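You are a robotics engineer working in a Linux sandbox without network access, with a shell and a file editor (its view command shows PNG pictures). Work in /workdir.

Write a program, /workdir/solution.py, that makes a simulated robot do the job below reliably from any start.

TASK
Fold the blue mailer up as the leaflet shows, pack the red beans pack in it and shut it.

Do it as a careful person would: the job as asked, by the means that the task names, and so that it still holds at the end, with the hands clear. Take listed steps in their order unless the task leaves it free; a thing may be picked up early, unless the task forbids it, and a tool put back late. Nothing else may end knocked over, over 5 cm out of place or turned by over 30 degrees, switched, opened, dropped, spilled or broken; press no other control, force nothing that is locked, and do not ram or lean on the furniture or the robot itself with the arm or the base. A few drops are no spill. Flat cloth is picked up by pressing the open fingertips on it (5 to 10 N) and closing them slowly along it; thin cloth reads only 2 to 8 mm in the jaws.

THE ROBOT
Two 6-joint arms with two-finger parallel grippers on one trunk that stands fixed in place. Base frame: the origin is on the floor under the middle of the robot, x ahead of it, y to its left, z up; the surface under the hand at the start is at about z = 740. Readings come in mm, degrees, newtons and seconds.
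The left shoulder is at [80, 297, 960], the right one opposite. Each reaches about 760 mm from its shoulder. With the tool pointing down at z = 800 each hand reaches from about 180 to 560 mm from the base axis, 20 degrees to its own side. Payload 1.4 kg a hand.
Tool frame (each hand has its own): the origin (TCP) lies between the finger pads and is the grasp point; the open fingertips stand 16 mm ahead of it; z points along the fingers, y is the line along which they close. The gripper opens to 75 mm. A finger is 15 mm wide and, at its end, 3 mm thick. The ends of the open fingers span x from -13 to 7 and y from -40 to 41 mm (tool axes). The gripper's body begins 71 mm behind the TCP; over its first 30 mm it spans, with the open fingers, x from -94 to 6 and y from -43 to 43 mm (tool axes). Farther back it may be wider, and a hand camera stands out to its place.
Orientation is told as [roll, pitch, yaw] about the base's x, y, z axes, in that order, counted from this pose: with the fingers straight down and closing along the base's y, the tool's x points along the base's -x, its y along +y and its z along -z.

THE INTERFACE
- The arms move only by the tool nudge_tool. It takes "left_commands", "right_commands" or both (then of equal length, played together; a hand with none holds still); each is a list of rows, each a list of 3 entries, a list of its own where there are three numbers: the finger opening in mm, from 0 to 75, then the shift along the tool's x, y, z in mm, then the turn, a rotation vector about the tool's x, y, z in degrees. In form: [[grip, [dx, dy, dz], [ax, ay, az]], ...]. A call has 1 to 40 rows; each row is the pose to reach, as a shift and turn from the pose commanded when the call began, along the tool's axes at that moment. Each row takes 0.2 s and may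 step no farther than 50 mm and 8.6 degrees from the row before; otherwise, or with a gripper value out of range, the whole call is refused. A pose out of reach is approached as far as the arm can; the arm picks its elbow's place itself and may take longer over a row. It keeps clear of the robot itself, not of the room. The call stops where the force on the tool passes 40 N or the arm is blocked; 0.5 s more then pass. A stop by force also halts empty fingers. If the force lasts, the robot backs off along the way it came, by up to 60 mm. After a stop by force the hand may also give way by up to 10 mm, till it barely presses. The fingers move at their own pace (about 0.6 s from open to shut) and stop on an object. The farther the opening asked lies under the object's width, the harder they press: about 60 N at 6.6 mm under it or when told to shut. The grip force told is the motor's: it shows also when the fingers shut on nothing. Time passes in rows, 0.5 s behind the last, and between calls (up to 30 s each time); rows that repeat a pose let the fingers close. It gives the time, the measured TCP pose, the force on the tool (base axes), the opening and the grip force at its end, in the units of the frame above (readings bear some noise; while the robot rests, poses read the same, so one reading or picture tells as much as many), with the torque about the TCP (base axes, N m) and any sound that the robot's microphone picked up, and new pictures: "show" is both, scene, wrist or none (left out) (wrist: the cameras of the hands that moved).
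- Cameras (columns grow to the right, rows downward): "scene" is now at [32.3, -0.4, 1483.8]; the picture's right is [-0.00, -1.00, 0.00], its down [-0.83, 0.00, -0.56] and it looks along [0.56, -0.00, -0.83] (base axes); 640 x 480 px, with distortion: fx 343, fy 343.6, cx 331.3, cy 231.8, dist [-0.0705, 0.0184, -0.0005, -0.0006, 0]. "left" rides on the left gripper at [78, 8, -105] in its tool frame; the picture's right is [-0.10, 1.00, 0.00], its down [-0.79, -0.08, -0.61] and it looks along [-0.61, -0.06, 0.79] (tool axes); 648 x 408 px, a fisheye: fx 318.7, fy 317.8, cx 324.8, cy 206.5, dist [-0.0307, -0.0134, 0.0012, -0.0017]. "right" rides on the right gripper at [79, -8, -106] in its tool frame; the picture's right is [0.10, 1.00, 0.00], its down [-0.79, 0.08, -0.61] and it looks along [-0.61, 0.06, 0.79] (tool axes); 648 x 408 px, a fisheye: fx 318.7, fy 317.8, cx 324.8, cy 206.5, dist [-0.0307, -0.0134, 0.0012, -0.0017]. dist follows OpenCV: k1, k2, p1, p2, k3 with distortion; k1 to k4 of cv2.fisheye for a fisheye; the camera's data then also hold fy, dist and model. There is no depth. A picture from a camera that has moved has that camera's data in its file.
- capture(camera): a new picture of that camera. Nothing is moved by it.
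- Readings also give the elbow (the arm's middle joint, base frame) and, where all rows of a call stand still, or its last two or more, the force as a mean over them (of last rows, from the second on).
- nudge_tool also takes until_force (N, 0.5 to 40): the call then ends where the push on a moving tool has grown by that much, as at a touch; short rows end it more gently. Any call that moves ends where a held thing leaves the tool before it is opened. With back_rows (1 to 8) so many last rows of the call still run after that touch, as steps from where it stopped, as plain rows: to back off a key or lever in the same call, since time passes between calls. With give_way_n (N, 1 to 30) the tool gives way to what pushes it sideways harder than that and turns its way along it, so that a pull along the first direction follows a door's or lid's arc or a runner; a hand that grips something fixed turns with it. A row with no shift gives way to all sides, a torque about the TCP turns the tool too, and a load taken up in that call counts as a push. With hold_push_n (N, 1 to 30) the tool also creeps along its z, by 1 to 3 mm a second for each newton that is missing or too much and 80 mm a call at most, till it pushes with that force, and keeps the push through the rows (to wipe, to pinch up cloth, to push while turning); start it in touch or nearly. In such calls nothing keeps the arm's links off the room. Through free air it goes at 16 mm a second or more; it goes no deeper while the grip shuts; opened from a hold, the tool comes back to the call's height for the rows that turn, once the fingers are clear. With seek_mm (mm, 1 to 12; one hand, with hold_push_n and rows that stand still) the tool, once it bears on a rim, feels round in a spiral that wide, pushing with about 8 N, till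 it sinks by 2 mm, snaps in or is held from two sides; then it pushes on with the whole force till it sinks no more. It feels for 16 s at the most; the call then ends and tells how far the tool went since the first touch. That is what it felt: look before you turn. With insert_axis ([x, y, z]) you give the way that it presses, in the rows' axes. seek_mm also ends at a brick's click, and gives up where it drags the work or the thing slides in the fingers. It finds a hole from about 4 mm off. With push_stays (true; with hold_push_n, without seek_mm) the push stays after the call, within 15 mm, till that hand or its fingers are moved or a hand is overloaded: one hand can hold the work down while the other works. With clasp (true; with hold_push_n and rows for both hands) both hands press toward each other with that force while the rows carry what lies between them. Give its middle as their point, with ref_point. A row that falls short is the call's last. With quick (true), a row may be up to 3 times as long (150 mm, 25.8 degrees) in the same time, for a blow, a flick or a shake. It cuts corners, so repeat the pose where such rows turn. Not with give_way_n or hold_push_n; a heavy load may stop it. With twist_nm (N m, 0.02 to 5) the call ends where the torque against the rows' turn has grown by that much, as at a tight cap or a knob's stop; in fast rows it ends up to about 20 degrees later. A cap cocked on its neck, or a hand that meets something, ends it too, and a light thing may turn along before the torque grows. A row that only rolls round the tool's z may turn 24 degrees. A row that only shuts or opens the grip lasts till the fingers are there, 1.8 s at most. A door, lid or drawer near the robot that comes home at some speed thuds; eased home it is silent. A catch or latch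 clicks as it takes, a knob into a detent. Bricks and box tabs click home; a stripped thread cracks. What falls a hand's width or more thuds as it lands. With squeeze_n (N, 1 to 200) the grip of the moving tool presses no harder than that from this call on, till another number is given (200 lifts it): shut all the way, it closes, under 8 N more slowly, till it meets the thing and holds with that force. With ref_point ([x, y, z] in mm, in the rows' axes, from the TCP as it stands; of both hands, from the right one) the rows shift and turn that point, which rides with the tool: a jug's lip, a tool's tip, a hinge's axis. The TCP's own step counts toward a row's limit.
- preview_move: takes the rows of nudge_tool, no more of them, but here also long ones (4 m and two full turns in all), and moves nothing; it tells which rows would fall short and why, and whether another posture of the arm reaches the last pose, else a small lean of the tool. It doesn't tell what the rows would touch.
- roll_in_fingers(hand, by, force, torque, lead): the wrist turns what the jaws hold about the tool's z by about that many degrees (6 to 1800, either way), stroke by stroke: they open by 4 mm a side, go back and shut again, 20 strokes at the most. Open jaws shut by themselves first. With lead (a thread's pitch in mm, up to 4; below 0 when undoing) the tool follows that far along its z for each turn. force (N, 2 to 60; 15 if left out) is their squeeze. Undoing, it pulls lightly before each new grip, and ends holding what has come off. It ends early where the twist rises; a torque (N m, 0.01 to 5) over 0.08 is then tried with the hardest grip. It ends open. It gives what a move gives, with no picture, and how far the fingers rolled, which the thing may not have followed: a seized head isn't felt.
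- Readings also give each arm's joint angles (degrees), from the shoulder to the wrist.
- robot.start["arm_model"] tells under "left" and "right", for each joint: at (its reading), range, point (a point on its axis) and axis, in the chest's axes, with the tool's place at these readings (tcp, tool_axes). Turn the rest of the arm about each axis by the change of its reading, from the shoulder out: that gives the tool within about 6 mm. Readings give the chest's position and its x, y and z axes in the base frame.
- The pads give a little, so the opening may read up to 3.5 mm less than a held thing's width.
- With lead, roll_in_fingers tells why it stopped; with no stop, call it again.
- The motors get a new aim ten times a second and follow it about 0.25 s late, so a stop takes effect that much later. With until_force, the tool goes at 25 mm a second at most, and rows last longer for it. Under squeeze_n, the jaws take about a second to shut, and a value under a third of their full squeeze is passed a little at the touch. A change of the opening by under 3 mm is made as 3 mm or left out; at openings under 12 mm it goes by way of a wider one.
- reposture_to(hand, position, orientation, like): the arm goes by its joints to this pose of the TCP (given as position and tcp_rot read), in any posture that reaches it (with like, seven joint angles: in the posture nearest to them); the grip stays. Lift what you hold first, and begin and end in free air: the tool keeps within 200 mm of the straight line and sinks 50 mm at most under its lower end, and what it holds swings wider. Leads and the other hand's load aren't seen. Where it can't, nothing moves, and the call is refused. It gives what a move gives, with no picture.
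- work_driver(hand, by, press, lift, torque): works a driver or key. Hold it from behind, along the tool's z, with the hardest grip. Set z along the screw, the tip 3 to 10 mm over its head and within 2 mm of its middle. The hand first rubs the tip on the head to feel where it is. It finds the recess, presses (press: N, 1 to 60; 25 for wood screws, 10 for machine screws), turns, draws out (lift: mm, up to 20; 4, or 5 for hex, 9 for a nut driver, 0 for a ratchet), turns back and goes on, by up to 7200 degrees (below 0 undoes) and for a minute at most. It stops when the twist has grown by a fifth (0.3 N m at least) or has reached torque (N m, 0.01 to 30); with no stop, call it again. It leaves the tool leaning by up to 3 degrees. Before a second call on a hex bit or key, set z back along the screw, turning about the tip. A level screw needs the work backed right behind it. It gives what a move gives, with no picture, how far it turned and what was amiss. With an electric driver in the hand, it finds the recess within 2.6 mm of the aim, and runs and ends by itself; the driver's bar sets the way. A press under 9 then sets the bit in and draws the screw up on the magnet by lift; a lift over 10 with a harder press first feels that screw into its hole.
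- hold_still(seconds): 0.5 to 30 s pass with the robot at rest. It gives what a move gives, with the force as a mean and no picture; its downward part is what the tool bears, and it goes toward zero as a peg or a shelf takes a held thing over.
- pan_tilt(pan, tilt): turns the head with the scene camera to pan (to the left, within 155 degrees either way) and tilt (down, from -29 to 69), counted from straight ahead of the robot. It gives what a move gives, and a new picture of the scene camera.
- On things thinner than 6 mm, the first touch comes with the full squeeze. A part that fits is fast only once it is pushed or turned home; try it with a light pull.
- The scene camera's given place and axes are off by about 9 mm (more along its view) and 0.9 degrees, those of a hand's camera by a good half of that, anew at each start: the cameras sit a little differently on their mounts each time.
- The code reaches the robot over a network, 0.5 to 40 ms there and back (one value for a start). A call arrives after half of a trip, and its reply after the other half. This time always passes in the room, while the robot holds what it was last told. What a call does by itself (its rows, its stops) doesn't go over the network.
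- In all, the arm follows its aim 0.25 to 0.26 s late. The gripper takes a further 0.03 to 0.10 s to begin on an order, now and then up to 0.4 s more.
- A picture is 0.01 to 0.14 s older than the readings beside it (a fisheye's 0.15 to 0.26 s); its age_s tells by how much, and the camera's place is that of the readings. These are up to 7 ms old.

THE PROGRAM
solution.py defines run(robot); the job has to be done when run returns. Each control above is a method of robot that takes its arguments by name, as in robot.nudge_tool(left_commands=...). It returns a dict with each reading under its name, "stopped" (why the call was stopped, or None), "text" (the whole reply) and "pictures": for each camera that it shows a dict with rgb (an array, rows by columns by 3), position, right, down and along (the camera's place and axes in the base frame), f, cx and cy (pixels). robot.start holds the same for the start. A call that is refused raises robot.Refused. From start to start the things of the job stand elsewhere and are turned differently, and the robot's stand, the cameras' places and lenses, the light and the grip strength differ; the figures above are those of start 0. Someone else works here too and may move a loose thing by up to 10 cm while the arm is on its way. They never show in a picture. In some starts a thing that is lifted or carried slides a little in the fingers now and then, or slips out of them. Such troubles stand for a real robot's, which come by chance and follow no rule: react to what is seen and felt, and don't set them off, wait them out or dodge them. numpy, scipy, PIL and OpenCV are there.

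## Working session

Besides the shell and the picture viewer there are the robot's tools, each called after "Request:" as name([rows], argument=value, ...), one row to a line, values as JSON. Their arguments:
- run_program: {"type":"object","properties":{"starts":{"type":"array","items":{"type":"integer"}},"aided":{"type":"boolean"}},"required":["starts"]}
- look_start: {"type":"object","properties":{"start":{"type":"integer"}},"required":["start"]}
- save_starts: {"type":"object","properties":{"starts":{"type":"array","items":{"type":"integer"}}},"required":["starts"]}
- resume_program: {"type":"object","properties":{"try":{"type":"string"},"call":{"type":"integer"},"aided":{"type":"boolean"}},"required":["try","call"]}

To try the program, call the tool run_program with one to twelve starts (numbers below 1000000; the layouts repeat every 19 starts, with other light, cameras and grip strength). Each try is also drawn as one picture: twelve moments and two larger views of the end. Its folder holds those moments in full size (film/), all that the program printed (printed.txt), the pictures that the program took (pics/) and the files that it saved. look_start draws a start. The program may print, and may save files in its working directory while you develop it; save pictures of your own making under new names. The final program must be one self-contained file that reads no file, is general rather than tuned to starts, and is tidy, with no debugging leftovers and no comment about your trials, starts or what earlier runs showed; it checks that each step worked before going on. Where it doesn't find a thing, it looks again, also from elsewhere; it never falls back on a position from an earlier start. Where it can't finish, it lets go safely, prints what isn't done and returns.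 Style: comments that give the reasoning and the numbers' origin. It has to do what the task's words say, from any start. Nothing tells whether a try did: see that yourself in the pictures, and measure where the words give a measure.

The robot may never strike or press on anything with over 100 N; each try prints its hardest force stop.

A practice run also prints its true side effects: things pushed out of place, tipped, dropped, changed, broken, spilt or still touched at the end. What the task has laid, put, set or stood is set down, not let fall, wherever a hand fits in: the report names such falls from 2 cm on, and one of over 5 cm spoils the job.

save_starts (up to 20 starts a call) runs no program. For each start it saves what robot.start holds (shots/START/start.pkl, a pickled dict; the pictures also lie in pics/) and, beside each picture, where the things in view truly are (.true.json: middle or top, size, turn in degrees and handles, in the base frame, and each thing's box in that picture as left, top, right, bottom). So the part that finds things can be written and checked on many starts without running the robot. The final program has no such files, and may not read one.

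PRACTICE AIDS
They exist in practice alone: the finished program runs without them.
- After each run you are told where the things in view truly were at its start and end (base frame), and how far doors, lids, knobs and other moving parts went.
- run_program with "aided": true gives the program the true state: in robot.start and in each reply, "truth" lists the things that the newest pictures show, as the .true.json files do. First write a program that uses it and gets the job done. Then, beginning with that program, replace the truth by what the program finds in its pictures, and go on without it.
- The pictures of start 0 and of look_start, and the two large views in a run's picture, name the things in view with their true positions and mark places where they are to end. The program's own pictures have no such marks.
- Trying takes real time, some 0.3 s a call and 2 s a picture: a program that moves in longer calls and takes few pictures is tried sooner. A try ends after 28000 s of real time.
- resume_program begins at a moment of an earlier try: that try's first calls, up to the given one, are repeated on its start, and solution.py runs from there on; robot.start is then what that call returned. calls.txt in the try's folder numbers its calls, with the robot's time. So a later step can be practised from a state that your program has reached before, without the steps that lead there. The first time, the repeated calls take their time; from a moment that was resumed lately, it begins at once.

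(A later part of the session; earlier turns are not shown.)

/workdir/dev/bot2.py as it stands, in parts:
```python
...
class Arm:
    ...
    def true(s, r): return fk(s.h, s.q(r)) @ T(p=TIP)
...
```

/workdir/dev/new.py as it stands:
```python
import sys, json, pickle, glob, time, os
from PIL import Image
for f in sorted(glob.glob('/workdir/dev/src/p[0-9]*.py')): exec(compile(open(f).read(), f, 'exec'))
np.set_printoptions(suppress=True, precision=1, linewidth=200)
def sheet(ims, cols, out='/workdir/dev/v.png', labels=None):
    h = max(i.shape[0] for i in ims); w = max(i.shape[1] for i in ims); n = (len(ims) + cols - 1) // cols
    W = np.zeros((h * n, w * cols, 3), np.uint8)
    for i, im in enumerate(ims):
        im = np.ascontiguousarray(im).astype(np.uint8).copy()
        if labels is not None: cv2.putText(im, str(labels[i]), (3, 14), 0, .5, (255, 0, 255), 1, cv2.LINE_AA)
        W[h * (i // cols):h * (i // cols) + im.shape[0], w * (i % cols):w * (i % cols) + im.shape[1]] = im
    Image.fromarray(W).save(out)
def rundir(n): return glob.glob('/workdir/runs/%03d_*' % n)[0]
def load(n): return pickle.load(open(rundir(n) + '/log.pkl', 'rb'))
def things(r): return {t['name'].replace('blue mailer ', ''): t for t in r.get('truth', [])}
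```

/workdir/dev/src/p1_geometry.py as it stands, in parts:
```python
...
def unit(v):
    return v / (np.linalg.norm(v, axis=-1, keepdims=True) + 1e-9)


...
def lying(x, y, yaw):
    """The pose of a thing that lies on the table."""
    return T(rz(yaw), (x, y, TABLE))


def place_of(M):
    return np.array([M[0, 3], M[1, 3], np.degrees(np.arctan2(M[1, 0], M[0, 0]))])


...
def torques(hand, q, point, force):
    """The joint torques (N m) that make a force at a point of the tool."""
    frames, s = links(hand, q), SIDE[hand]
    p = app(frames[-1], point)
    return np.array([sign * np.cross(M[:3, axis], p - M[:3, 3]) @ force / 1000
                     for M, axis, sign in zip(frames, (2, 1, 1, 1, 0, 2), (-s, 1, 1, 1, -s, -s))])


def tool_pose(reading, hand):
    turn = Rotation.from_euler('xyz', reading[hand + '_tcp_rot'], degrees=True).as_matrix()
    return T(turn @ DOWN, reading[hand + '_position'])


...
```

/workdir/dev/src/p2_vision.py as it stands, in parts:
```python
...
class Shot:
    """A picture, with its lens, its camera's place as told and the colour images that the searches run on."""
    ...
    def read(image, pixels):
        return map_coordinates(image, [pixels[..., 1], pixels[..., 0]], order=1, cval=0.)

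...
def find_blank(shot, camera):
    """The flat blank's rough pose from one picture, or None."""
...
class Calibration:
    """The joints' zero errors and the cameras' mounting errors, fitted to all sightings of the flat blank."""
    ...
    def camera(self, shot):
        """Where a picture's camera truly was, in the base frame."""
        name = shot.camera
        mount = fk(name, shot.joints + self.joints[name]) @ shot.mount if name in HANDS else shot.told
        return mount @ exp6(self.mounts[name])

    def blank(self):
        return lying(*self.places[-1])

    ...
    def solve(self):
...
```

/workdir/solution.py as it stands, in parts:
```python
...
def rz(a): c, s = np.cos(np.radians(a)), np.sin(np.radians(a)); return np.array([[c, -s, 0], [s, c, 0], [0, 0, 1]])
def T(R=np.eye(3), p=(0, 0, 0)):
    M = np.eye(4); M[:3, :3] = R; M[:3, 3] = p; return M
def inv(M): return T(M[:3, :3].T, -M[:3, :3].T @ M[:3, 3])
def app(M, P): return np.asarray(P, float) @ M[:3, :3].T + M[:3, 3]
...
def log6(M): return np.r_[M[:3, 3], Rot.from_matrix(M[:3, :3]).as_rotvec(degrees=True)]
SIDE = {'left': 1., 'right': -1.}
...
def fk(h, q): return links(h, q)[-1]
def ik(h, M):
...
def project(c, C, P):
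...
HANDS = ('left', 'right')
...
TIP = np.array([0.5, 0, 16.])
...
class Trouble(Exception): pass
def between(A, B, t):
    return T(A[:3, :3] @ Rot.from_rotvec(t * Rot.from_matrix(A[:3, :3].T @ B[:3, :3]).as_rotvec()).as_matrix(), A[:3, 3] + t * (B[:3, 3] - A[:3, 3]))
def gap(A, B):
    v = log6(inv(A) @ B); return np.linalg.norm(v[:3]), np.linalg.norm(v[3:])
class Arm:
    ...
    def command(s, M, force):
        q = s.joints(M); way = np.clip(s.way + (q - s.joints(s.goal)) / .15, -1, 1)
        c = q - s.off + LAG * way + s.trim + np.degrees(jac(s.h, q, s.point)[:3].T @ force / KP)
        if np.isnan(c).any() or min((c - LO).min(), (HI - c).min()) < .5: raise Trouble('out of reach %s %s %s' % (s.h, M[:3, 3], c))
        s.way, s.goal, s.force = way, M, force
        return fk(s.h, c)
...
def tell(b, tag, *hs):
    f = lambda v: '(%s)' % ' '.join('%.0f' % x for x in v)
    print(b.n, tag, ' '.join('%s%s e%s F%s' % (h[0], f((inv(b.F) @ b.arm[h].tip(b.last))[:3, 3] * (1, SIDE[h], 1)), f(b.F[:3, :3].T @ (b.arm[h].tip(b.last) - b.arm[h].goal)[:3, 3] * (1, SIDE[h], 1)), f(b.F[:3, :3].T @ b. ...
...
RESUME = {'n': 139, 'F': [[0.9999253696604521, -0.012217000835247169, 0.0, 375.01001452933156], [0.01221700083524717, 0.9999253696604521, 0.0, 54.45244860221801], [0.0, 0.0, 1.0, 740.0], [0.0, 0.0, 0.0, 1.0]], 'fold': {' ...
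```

```bash
cd /workdir/dev/src; cat > p3_pack.py <<'E'
PACK = np.array([145., 56., 36.])  # length, width, height


def red_outlines(shot):
    """For each red patch the pixels along its rim that border on something light, and its area."""
    red, green, blue = cv2.split(shot.rgb)
    mask = ((red - green > .28 * (red + green) + 6) & (red > blue + 25)).astype(np.uint8)
    mask = cv2.morphologyEx(mask, cv2.MORPH_CLOSE, np.ones((5, 5), np.uint8))
    dark = cv2.dilate((shot.rgb.max(2) < 60).astype(np.uint8) & (1 - mask), np.ones((7, 7), np.uint8))
    for contour in cv2.findContours(mask, cv2.RETR_EXTERNAL, cv2.CHAIN_APPROX_NONE)[0]:
        hull = cv2.convexHull(contour)  # the white label may break through the red rim
        if cv2.contourArea(hull) > 300:
            rim = np.array([p for p in contour[:, 0] if cv2.pointPolygonTest(hull, p.astype(float), True) < 1.5
                            and not dark[p[1], p[0]]], float)
            if len(rim) > 40:
                yield rim[::len(rim) // 80 + 1], cv2.contourArea(hull)


def find_pack(shot, camera):
    """The pose of the pack on the table (x along it) and its size as it lies, or None."""
    def misfit(place, size, rim):
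        corners = np.array([(x, y, z) for x in (-.5, .5) for y in (-.5, .5) for z in (0, 1)]) * size
        pixels = shot.project(app(inv(camera) @ lying(*place), corners))
        hull = pixels[cv2.convexHull(pixels.astype(np.float32), returnPoints=False)[:, 0]]
        out = unit(np.roll(hull, -1, 0) - hull)[:, ::-1] * (1, -1)
        return ((rim[:, None] - hull) * out).sum(2).max(1) + .7, cv2.contourArea(hull.astype(np.float32))

    found = []
    xs, ys = np.arange(100, 800, 4.), np.arange(-550, 450, 4.)
    grid = np.stack(np.meshgrid(xs, ys, TABLE + 20), -1).reshape(-1, 3)
    seen = shot.project(app(inv(camera), grid))
    for rim, area in red_outlines(shot):
        x, y, _ = grid[np.linalg.norm(seen - (rim.min(0) + rim.max(0)) / 2, axis=1).argmin()]
        for size in (PACK, PACK[[0, 2, 1]]):  # flat, or on its narrow side after a fall
            for yaw in (0, 45, 90, 135):
                fit = least_squares(lambda p: misfit(p, size, rim)[0], (x, y, yaw), loss='soft_l1', max_nfev=25)
                e, expected = misfit(fit.x, size, rim)
                if .7 < area / expected < 1.2:
                    found.append((abs(e).mean() + abs(np.log(area / expected)), lying(*fit.x), size))
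    best = min(found, key=lambda f: f[0], default=(np.inf,))
    return best[1:] if best[0] < 2.5 else None


E
cat > p4_arms.py <<'E'
# ---------------------------------------------------------------------------------------------------------------- arms
# The joints are soft: a hand pushes with a force if it is commanded as far beyond its place as that force bends them.
# So a waypoint is a pose of the fingertips' middle, an opening and the force that the hand is to push with there.

STIFFNESS = np.array([80., 80, 80, 10, 10, 10])  # N m a radian, from how far the joints give under a known push
FRICTION = np.array([.22, .7, .6, .42, .42, .38])  # degrees that each joint stays behind its command, as read
NO_FORCE = np.zeros(3)


class Arm:
    def __init__(self, hand, reading, calibration):
        self.hand, self.calibration = hand, calibration
        self.command = tool_pose(reading, hand)  # what the robot counts its rows from
        self.command_known = True
        self.direction = np.zeros(6)  # the way each joint last moved, which tells how its friction holds it
        self.contact = TIP  # the point of the tool where forces act
        self.way = (self.tips(reading), float(reading[hand + '_opening']), NO_FORCE)

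    def tips(self, reading):
        """Where the fingertips truly are."""
        q = ik(self.hand, tool_pose(reading, self.hand)) + self.calibration.joints[self.hand]
        return fk(self.hand, q) @ T(p=TIP)

    def joints(self, tips):
        return ik(self.hand, tips @ T(p=-TIP))

    def bent(self, way):
        """The joint commands that make a waypoint's pose and force, but for friction."""
        q = self.joints(way[0])
        bend = np.degrees(torques(self.hand, q, self.contact, way[2]) / STIFFNESS)
        return q - self.calibration.joints[self.hand] + bend

    def room(self, way):
        return min(room(self.bent(way)), room(self.joints(way[0])))

    def step_to(self, way):
        """The tool pose to command for the next waypoint."""
        self.direction = np.clip(self.direction + (self.joints(way[0]) - self.joints(self.way[0])) / .15, -1, 1)
        self.way = way
        return fk(self.hand, self.bent(way) + FRICTION * self.direction)


def blend(a, b, share):
    return between(a[0], b[0], share), a[1] + (b[1] - a[1]) * share, a[2] + (b[2] - a[2]) * share


def raised(way, height):
    return T(p=(0, 0, height)) @ way[0], way[1], way[2]


def forceless(way):
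    return way[0], way[1], NO_FORCE


def opened(way, opening):
    return way[0], opening, way[2]


class Arms:
    """Both arms, moved by waypoints."""

    ROW = np.array([49., 8.4])  # the longest step of a row

    def __init__(self, robot, calibration):
        self.robot, self.reading, self.clicks = robot, robot.start, 0
        self.arm = {hand: Arm(hand, self.reading, calibration) for hand in HANDS}

    def call(self, name, **arguments):
        try:
            reply = getattr(self.robot, name)(**arguments)
        except self.robot.Refused as refusal:
            raise Trouble(f'{name} was refused: {refusal}')
        self.reading = {**self.reading, 'stopped': None, 'pictures': {}, **reply}
        self.clicks += str(reply.get('heard')).count('click')
        return self.reading

    def shots(self):
        """The pictures that came with the last reply."""
        return [Shot(camera, picture, self.reading) for camera, picture in self.reading['pictures'].items()]

    def capture(self, camera):
        return Shot(camera, self.call('capture', camera=camera)['pictures'][camera], self.reading)

    def wait(self, seconds):
        self.call('hold_still', seconds=seconds)

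    def way(self, hand):
        return self.arm[hand].way

    def tips(self, hand):
        return self.arm[hand].tips(self.reading)

    def lag(self, hand):
        """From the fingertips to their waypoint."""
        return (self.way(hand)[0] - self.tips(hand))[:3, 3]

    def opening(self, hand):
        return self.reading[hand + '_opening']

    def resync(self):
        """After a stop the robot counts from a pose that it doesn't tell. Name one anew, in free air."""
        for hand, arm in self.arm.items():
            if not arm.command_known:
                turn = Rotation.from_matrix(arm.command[:3, :3] @ DOWN).as_euler('xyz', degrees=True)
                self.call('reposture_to', hand=hand, position=arm.command[:3, 3].tolist(), orientation=turn.tolist())
                arm.command_known = True

    def move(self, ways, step=35., rest=0, **options):
        """Take the hands through their lists of waypoints, in step, and stay for rest rows at the last ones."""
        longest = max(map(len, ways.values()))
        ways = {hand: [self.way(hand)] + w + w[-1:] * (longest - len(w)) for hand, w in ways.items()}
        path = []
        for i in range(longest):
            # At most step mm, 7 degrees and 4 N a row, so that the soft joints keep up.
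            count = int(max(max(*gap(w[i][0], w[i + 1][0]) / (step, 7), np.linalg.norm(w[i + 1][2] - w[i][2]) / 4)
                            for w in ways.values())) + 1
            path += [{hand: blend(w[i], w[i + 1], k / count) for hand, w in ways.items()} for k in range(1, count + 1)]
        for hand in ways:
            if min(self.arm[hand].room(point[hand]) for point in path) < 1.5:
                raise Trouble(f"the {hand} hand can't reach")
        rows = [{hand: (self.arm[hand].step_to(way), way[1]) for hand, way in point.items()} for point in path]
        self.play(rows + rows[-1:] * rest, options)

    def play(self, rows, options):
        """Send rows, each a tool pose and an opening by hand, in as few calls as will do."""
        for _ in range(20):
            short, last = [], {hand: self.arm[hand].command for hand in rows[0]}
            for row in rows:
                count = int(max((gap(last[hand], row[hand][0]) / self.ROW).max() for hand in row)) + 1
                short += [{hand: (between(last[hand], pose, k / count), opening)
                           for hand, (pose, opening) in row.items()} for k in range(1, count + 1)]
                last = {hand: pose for hand, (pose, _) in row.items()}
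            sent, rows = short[:40], short[40:]
            arguments = {k: v for k, v in options.items() if k != 'show' or not rows}
            for hand in last:
                steps = [log6(inv(self.arm[hand].command) @ row[hand][0]) for row in sent]
                arguments[hand + '_commands'] = [[float(row[hand][1]), v[:3].tolist(), v[3:].tolist()]
                                                 for row, v in zip(sent, steps)]
            reply = self.call('nudge_tool', **arguments)
            for hand in last:
                self.arm[hand].command = sent[-1][hand][0]
            why = reply['stopped'] or ('a row fell short' if 'short by' in reply['text'] else None)
            if why:
                held = {hand: (arm.command, arm.way[1]) for hand, arm in self.arm.items()}
                for hand, arm in self.arm.items():
                    arm.command, arm.command_known = tool_pose(reply, hand), False
                if 'left the tool' not in why:
                    for arm in self.arm.values():
                        arm.way = (arm.tips(reply), arm.way[1], NO_FORCE)
                    raise Trouble(why)
                # Card that gives way between the jaws counts as lost. Go on; the steps check their grips themselves.
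                rows = [{**held, **row} for row in short[max(int(re.search(r'row (\d+)', why)[1]) - 1, 0):]]
            if not rows:
                return
        raise Trouble('the move is stopped again and again')


E
cat > p5_job.py <<'E'
# ------------------------------------------------------------------------------------------------------------- the job

MIRROR = np.diag([1., -1, 1, 1])


def posture(p, turn=0, lean=(0, 0)):
    """A left hand's fingertips at p. At turn 0 the jaws close along y and the camera is toward the robot; at 90 they
    close along x and the camera is outward. lean tips the hand's top toward +x and +y."""
    return T(Rotation.from_rotvec((-lean[1], lean[0], 0), degrees=True).as_matrix() @ rz(-turn) @ DOWN, p)


def waypoint(frame, hand, p, turn=0, lean=(0, 0), opening=0, pad=0, force=NO_FORCE, on=EYE):
    """A waypoint from a hand's own coordinates in a frame. With pad 1 or -1, p is the tip of the finger that is
    outward or inward at turn 0. on places the posture within the frame."""
    M = on @ posture(p, turn, lean) @ T(p=(0, -pad * opening / 2, 0))
    return (frame @ (M if hand == 'left' else MIRROR @ M @ MIRROR), opening,
            frame[:3, :3] @ (np.array(force, float) * (1, SIDE[hand], 1)))


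def pressing(way, newtons, above):
    """Come down on a waypoint from above and press there."""
    return [raised(way, above), raised(way, 6)] + [(way[0], way[1], np.array([0, 0, -f])) for f in (2, newtons)]


class Job:
    """The robot, and what is known of the mailer: its frame and the angles of its creases."""

    def __init__(self, robot):
        self.calibration = Calibration()
        self.arms = Arms(robot, self.calibration)
        self.move = self.arms.move
        self.frame, self.fold = EYE, {}

    def at(self, hand, *posture_, **details):
        return waypoint(self.frame, hand, *posture_, **details)

    def own(self, hand, force):
        return self.at(hand, NO_FORCE, force=force)[2]

    def hold(self, hand, *posture_, newtons, above):
        return pressing(self.at(hand, *posture_), newtons, above)

    def lift_off(self, hand, height=70):
        way = forceless(self.arms.way(hand))
        return [way, raised(way, height)]

    def home(self, hand):
        """Beside the mailer, clear of it, with the hand's camera on it."""
        return [self.at(hand, (-40, 220, 160), 45, (-15, 15), self.arms.way(hand)[1])]

    def aside(self, hand):
        """High up, and out of the head camera's way."""
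        return [waypoint(lying(0, 0, 0), hand, (270, 420, 210), 0, (0, 0), 75)]


# ------------------------------------------------------------------------------- getting to know the arms and the blank

# Postures like those of the work, from which a hand's camera sees the blank. The first ones keep well above the table,
# since the hands may then be some centimetres off.
FIRST_VIEWS = [((-50, 170, 140), 45, (-15, 15)), ((-40, 130, 120), 0, (10, 15)), ((10, 220, 120), 0, (10, 45)),
               ((40, 170, 120), 90, (0, 10))]
CLOSE_VIEWS = [((-40, 150, 50), -15, (0, 25)), ((-10, 220, 50), 10, (-15, 5)), ((-20, 130, 70), 90, (-15, 30)),
               ((70, 130, 90), 110, (5, 0))]


def scan(job):
    """Find the flat blank with the head camera, the hands out of its way."""
    for pan, tilt in ((8, 62), (35, 55), (-20, 55), (8, 40)):
        job.move({hand: job.aside(hand) for hand in HANDS})
        job.arms.call('pan_tilt', pan=pan, tilt=tilt)
        shot, = job.arms.shots()
        if note_blank(job, shot):
            return
    raise Trouble("the flat mailer isn't to be seen")


def note_blank(job, shot):
    """Take the flat blank's place from a picture of the head camera."""
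    calibration = job.calibration
    rough = find_blank(shot, calibration.camera(shot))
    if rough is None:
        return False
    calibration.places.append(place_of(rough))
    found = calibration.add(shot)
    job.frame = calibration.blank()
    return found


def survey(job, views):
    """Look at the blank from several postures of both hands, which tells how the arms and cameras truly stand."""
    calibration = job.calibration
    for _ in range(3):
        before, earlier = job.frame, len(calibration.sightings)
        x, y, _ = place_of(job.frame)
        for view in views:
            # A blank that lies far to one side is seen from as near as the other hand comes with ease.
            centres = {hand: lying(np.clip(x, 310, 380), SIDE[hand] * max(SIDE[hand] * y, -140), 0) for hand in HANDS}
            job.move({hand: [waypoint(centres[hand], hand, *view, 75)] for hand in HANDS}, rest=2, show='wrist')
            for shot in job.arms.shots():
                calibration.add(shot)
        job.frame = calibration.blank()
        job.move({hand: job.lift_off(hand, 40) + job.aside(hand) for hand in HANDS}, show='scene')
        before, later = job.frame, len(calibration.sightings)
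        if not note_blank(job, job.arms.shots()[0]):
            scan(job)
        if (gap(before, job.frame) < (3, 1)).all() and later - earlier >= len(views):
            return
        del calibration.sightings[earlier:later]  # the blank was moved meanwhile
        calibration.solve()
        job.frame = calibration.blank()
    raise Trouble("the hands' cameras don't find the mailer")


def slide(job, target):
    """Press two fingertips on the flat blank and draw it toward a place."""
    move = place_of(target) - place_of(job.frame)
    move[2] = np.clip((move[2] + 180) % 360 - 180, -40, 40)
    end = lying(*(place_of(job.frame) + move))
    ways = {}
    for hand in HANDS:
        # On the side flap, far enough out and leaning enough for the hand to reach all the way.
        options = []
        for y, lean in ((130, (0, 10)), (130, (-10, 20)), (200, (-10, 20)), (200, (-15, 35)), (200, (-20, 45))):
            start, goal = (app(frame, (20, SIDE[hand] * y, CARD)) for frame in (job.frame, end))
            first = waypoint(T(p=start), hand, NO_FORCE, 45, lean)
            # 6 N hold the card (friction 0.65) better than the table does (0.35, which the pull has to make up for).
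            pull = 6 * (.5 * (goal - start) / max(np.linalg.norm(goal - start), 8) - (0, 0, 1))
            option = [(first[0], 0, pull), (T(p=goal - start) @ first[0], 0, pull)]
            options.append((min(12, *map(job.arms.arm[hand].room, option)), option))
        ways[hand] = max(options, key=lambda o: o[0])[1]
    job.move({hand: [raised(forceless(w[0]), 100)] for hand, w in ways.items()})
    job.move({hand: pressing(forceless(w[0]), 6, 30) for hand, w in ways.items()})
    job.move(ways, step=14, rest=1)
    for _ in range(2):
        lags = {hand: job.arms.lag(hand) - job.arms.way(hand)[0][:3, 3] + ways[hand][1][0][:3, 3] for hand in HANDS}
        if max(np.linalg.norm(lag[:2]) for lag in lags.values()) > 4:
            job.move({hand: [(T(p=lag * (1, 1, 0)) @ job.arms.way(hand)[0], 0, ways[hand][1][2])]
                      for hand, lag in lags.items()}, rest=1)
    job.move({hand: [(job.arms.way(hand)[0], 0, w[1][2] * k) for k in (.6, .3, 0)] + job.lift_off(hand, 100)[1:]
              for hand, w in ways.items()})


def bring_blank(job, target):
    for _ in range(5):
        if (gap(job.frame, target) < (7, 2)).all():
            return
        slide(job, target)
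        job.move({hand: job.aside(hand) for hand in HANDS}, show='scene')
        if not note_blank(job, job.arms.shots()[0]):
            scan(job)
    raise Trouble("the flat mailer doesn't slide to where both hands reach it")


# ------------------------------------------------------------------------------------------------------------ the pack

GRIP_HEIGHT = 16.  # of the fingertips over the pack's bottom: high enough for the fingers to clear the mailer's walls
PACK_WEIGHT = np.array([0, 0, 2.5])  # 8 oz, by its label


def see_pack(job):
    """Find the pack on the table: with the head camera, else from above with the right hand's."""
    job.move({hand: job.aside(hand) for hand in HANDS})
    for spot in (None, (300, 150), (380, 280), (260, 330), (300, 0)):
        if spot:
            job.move({'right': [waypoint(lying(0, 0, 0), 'right', (*spot, 230), 0, (0, 10), 75)]}, rest=2)
        shot = job.arms.capture('right' if spot else 'scene')
        found = find_pack(shot, job.calibration.camera(shot))
        if found:
            return found
    raise Trouble("the pack isn't to be seen")


def choose_grip(job, pack, goals):
    """How the right hand takes the pack so that it can also set it down at one of the goals: the pose of the
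    fingertips in the pack's frame, and that goal."""
    arm, options = job.arms.arm['right'], []
    for turn in (0, 180):
        for along in range(-40, 41, 8):
            for across in (0, -6, 6):  # the pads bear a little slant
                grip = posture((np.sign(along) * max(abs(along) - 16, 0) / 2, 0, GRIP_HEIGHT), turn, (along, across))
                for goal, extra in goals:
                    least = min(arm.room((T(p=(0, 0, z)) @ frame @ grip, 0, NO_FORCE))
                                for frame, z in ((pack, 0), (pack, 70), (goal, 0), (goal, 80)))
                    options.append((min(least, 10) - abs(along) / 12 - abs(across) / 2 + extra(grip), grip, goal))
    return max(options, key=lambda o: o[0])[1:]


def take_pack(job, goals):
    """Grip the pack across its width. Gives the grip, the goal, the pack's pose and its width."""
    pack, size = see_pack(job)
    for _ in range(4):
        grip, goal = choose_grip(job, pack, goals)
        way = (pack @ grip, 75, NO_FORCE)
        job.move({'right': [raised(way, 70)]}, rest=2, show='wrist')
        shot, = job.arms.shots()
        before, (pack, size) = pack, find_pack(shot, job.calibration.camera(shot)) or see_pack(job)
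        if (pack[:3, 0] @ before[:3, 0]) < 0:
            pack = pack @ T(rz(180))
        if (gap(before, pack) < (10, 6)).all() and np.linalg.norm(job.arms.tips('right')[:2, 3] - way[0][:2, 3]) < 15:
            break
    way = (pack @ grip, 75, NO_FORCE)
    job.move({'right': [raised(way, 40), way]}, rest=1)
    job.move({'right': [opened(way, 0)]}, rest=5, squeeze_n=12)  # a light carton: a few times its weight, no more
    if abs(job.arms.opening('right') - size[1] + 1) > 4:
        job.move({'right': [way, way, raised(way, 70)]})
        raise Trouble('the fingers missed the pack')
    return grip, goal, pack, size[1]


def park_pack(job, work):
    """Set the pack down behind the right flap's place, if it lies where the blank or the hands will come."""
    spot = work @ T(p=(175, -275, 0))
    for _ in range(4):
        pack, size = see_pack(job)
        corners = app(inv(work) @ pack, [(x * size[0], y * size[1], 0) for x in (-.5, .5) for y in (-.5, .5)])
        if corners[:, 1].max() < (-225 if corners[:, 0].min() > 85 else -290):
            return
        try:
            grip, goal, pack, width = take_pack(job, [(spot @ T(rz(turn)), lambda grip: 0) for turn in (0, 180)])
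        except Trouble:
            continue
        # Carried just off the table, so that it can't fall if it slips.
        carried = [(T(p=(0, 0, 9)) @ frame @ grip, 0, PACK_WEIGHT) for frame in (pack, goal)]
        down = (goal @ grip, 0, NO_FORCE)
        job.move({'right': carried + [down]}, step=25, rest=1)
        job.move({'right': [opened(down, 75)]}, rest=3)
        job.move({'right': [raised(opened(down, 75), 80)]})
        job.arms.resync()
    raise Trouble("the pack can't be put out of the way")


def prepare(job):
    """Get to know the arms, and bring the blank to where both hands reach all of it."""
    scan(job)
    # Between the beam in front of the robot and the limit of the wrists; else as near as may be to where it lay.
    work = lying(np.clip(job.frame[0, 3], 322, 338), 60, 0)
    survey(job, FIRST_VIEWS)
    park_pack(job, work)
    bring_blank(job, work)
    survey(job, CLOSE_VIEWS)


E
cd ..; cat > hooks.py <<'E'
# ---- development only
import pickle, time, sys
np.set_printoptions(suppress=True, precision=1, linewidth=200)
LOG, SEEN, TRUTH, T0 = [], {}, {}, time.time()
def things(r): return {t['name'].replace('blue mailer ', ''): t for t in r.get('truth', [])}
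SHORT = {'front wall': 'front', 'back wall': 'back', 'lid': 'lid', 'tuck flap': 'tuck'}
for _h in HANDS: SHORT.update({_h + ' front ear': _h + ' front ear', _h + ' back ear': _h + ' back ear', _h + ' lid wing': _h + ' wing', _h + ' outer wall': _h + ' outer', _h + ' wall top': _h + ' top', _h + ' inner wall': _h + ' inner'})
def true_place(r):
    m = things(r).get('blue mailer'); return None if m is None else np.array([*m['centre'][:2], m['yaw'] + 90.])
def true_fold(r): return {SHORT[k]: v['now'] for k, v in things(r).items() if k in SHORT and 'now' in v}
def changes(r):
    m = things(r).get('blue mailer'); out = ''
    if m and SEEN.get('M') != (m['centre'], m['yaw'], m['tilt']): SEEN['M'] = (m['centre'], m['yaw'], m['tilt']); out = 'M(%d %d %d)%d t%d ' % (*m['centre'], m['yaw'] + 90, m['tilt'])
    m = things(r).get('red beans pack')
    if m and SEEN.get('P') != (m['centre'], m['yaw'], m['tilt']): SEEN['P'] = (m['centre'], m['yaw'], m['tilt']); out += 'P(%d %d %d)%d t%d ' % (*m['centre'], m['yaw'], m['tilt'])
    for k, v in sorted(true_fold(r).items()):
        TRUTH[k] = v
        if abs(v - SEEN.get(k, 0)) > 1.4: SEEN[k] = v; out += '%s=%d ' % (''.join(w[0] for w in k.split()) if ' ' in k else k, round(v))
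    return out
OUT = open('trace.txt', 'w')
def say(*a): print(*a, file=OUT, flush=True)
_call = Arms.call
def _logged(self, name, **kw):
    r = _call(self, name, **kw); f = sys._getframe(1); tags = []
    while f and f.f_code.co_name not in ('run', 'work'):
        if f.f_code.co_name not in ('play', 'move', 'wait', 'capture', 'wrapped'): tags.append('%s:%d' % (f.f_code.co_name, f.f_lineno) if not tags else f.f_code.co_name)
        f = f.f_back
    n = len(LOG) + 1 + FIRST; job = JOB[0]; R = job.frame[:3, :3].T; v = lambda x: '(%s)' % ' '.join('%.0f' % a for a in x)
    hands = ' '.join('%s%s e%s F%s g%.1f' % (h[0], v((inv(job.frame) @ self.tips(h))[:3, 3] * (1, SIDE[h], 1)), v(-R @ self.lag(h) * (1, SIDE[h], 1)), v(R @ r[h + '_ft_force'] * (1, SIDE[h], 1)), r[h + '_opening']) for h in HANDS if h + '_commands' in kw)
    extra = ' '.join(l[:90] for l in r['text'].split('\n') if 'short by' in l or 'heard' in l) + (' STOP ' + r['stopped'][:90] if r['stopped'] else '')
    say(n, '%.0f' % r['clock'], '<'.join(tags[:2]), name[:4] if name != 'nudge_tool' else '', hands, '|', changes(r), extra)
    d = {k: x for k, x in r.items() if k not in ('text', 'arm_model', 'pictures')}
    d.update(n=n, tag='<'.join(tags), moved=[h for h in HANDS if h + '_commands' in kw], pictures={c: {**p, 'rgb': cv2.imencode('.png', p['rgb'])[1]} for c, p in r['pictures'].items()}, state=state(job)); LOG.append(d)
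    return r
Arms.call = _logged
def state(job):
    c = job.calibration; cp = lambda d: {k: np.array(x) for k, x in d.items()}
    return pickle.loads(pickle.dumps(dict(job={k: x for k, x in vars(job).items() if k not in ('calibration', 'arms', 'move')}, joints=cp(c.joints), mounts=cp(c.mounts), places=[p.copy() for p in c.places], arm={h: {k: x for k, x in vars(a).items() if k != 'calibration'} for h, a in job.arms.arm.items()})))
JOB, FIRST = [], 0
_init = Job.__init__
def _made(self, robot):
    global FIRST
    _init(self, robot); JOB[:] = [self]
    if RESUME:
        FIRST, s = pickle.loads(RESUME); vars(self).update(s['job']); c = self.calibration; c.joints.update(s['joints']); c.mounts.update(s['mounts']); c.places = s['places']
        for h in HANDS: vars(self.arms.arm[h]).update(s['arm'][h])
Job.__init__ = _made
def run(robot):
    try: work(robot)
    except Trouble as e: print('TROUBLE', e); say('TROUBLE', e); JOB[0].arms.capture('scene')
    finally: pickle.dump(LOG, open('log.pkl', 'wb')); print('real %.0f' % (time.time() - T0))
E
cat > mk2.py <<'E'
import sys, pickle, glob
# mk2.py exp.py [run call]
res = None
if len(sys.argv) > 2:
    L = pickle.load(open(glob.glob('/workdir/runs/%03d_*/log.pkl' % int(sys.argv[2]))[0], 'rb')); d = [x for x in L if x['n'] == int(sys.argv[3])][-1]
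    res = pickle.dumps((d['n'], d['state']))
src = ''.join(open(f).read() for f in sorted(glob.glob('/workdir/dev/src/p[0-9]*.py')))
if sys.argv[1] != 'final': src += '_run = globals().get("run")\n' + open('/workdir/dev/hooks.py').read() + open('/workdir/dev/' + sys.argv[1]).read() + '\nRESUME = %r\n' % res
compile(src, 's', 'exec'); open('/workdir/solution.py', 'w').write(src)
E
cat > t.py <<'E'
from new import *
for s in range(19):
    r=pickle.load(open('/workdir/shots/%d/start.pkl'%s,'rb')); d=json.load(open('/workdir/shots/%d/pics/000_scene.true.json'%s)); d=d if isinstance(d,list) else d['things']; D={x['name']:x for x in d}; m=D['blue mailer']; q=D['red beans pack']
    sh=Shot('scene',r['pictures']['scene'],r); c=Calibration(); c.places.append(place_of(find_blank(sh,sh.told))); c.add(sh); e0=c.places[0]-np.array([*m['centre'][:2],m['yaw']+90]); out=[]
    t=time.time()
    for cam in ('scene','right','left'):
        sh=Shot(cam,r['pictures'][cam],r); f=find_pack(sh,c.camera(sh))
        if f: e=place_of(f[0])-(*q['centre'][:2],q['yaw']); e[2]=(e[2]+90)%180-90; out.append((cam[0],e-e0*(cam=='scene'),f[1][1]))
    print(s,*['%s %s %d'%o for o in out],'%.1f'%(time.time()-t))
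E
python3 t.py
```

```text
0 s [-3.9  3.9  1.6] 36 r [ 6.3 -4.4  1.1] 56 0.3
1 s [-1.4  5.3  2.1] 36 r [ 4.9  0.7 -2.8] 56 l [ 0.7 11.3  2.2] 56 0.2
2 r [22.4  4.3 -3.4] 56 0.2
3 s [ 5.2  5.9 -1.1] 56 0.2
4 r [-12.1 -35.    2.1] 56 0.2
5 s [-8.  -7.1 -3. ] 36 l [  5.1 -16.3  -4.5] 56 0.2
6 l [13.2 -5.2  2.8] 56 0.2
7 r [10.8  0.7 -1.9] 56 l [ -2.8 -17.4  -0.7] 56 0.2
8 s [ 5.  -3.8  0.1] 56 0.2
9 s [-7.  -3.2 -2. ] 36 r [-14.5 -10.4  -2. ] 56 l [-3.2 14.2 -3.1] 56 0.3
10 l [-25.2   0.7  -1.9] 56 0.2
11 s [-2.5 -3.3  0. ] 56 r [-12.5 -14.5   0.2] 56 l [ -8.  -22.4   0.4] 56 0.2
12 0.3
13 r [ 0.8 11.6 -1. ] 56 l [-2.5 -2.8 -0.3] 56 0.2
14 s [-9.1 -4.   1.7] 36 l [ 3.6  9.1 -2.2] 56 0.2
15 s [-9.9  1.5  2.1] 36 l [23.5 -4.8 -1.6] 56 0.3
16 r [-11.2 -15.5  -6.1] 56 l [ -3.3 -31.8   0.5] 56 0.2
17 r [ 0.9 15.7 -1.5] 56 l [-10.2 -12.8  -2.4] 56 0.2
18 s [-10.2   1.9   0.6] 36 r [-20.3 -13.5  -2.1] 56 0.2
```

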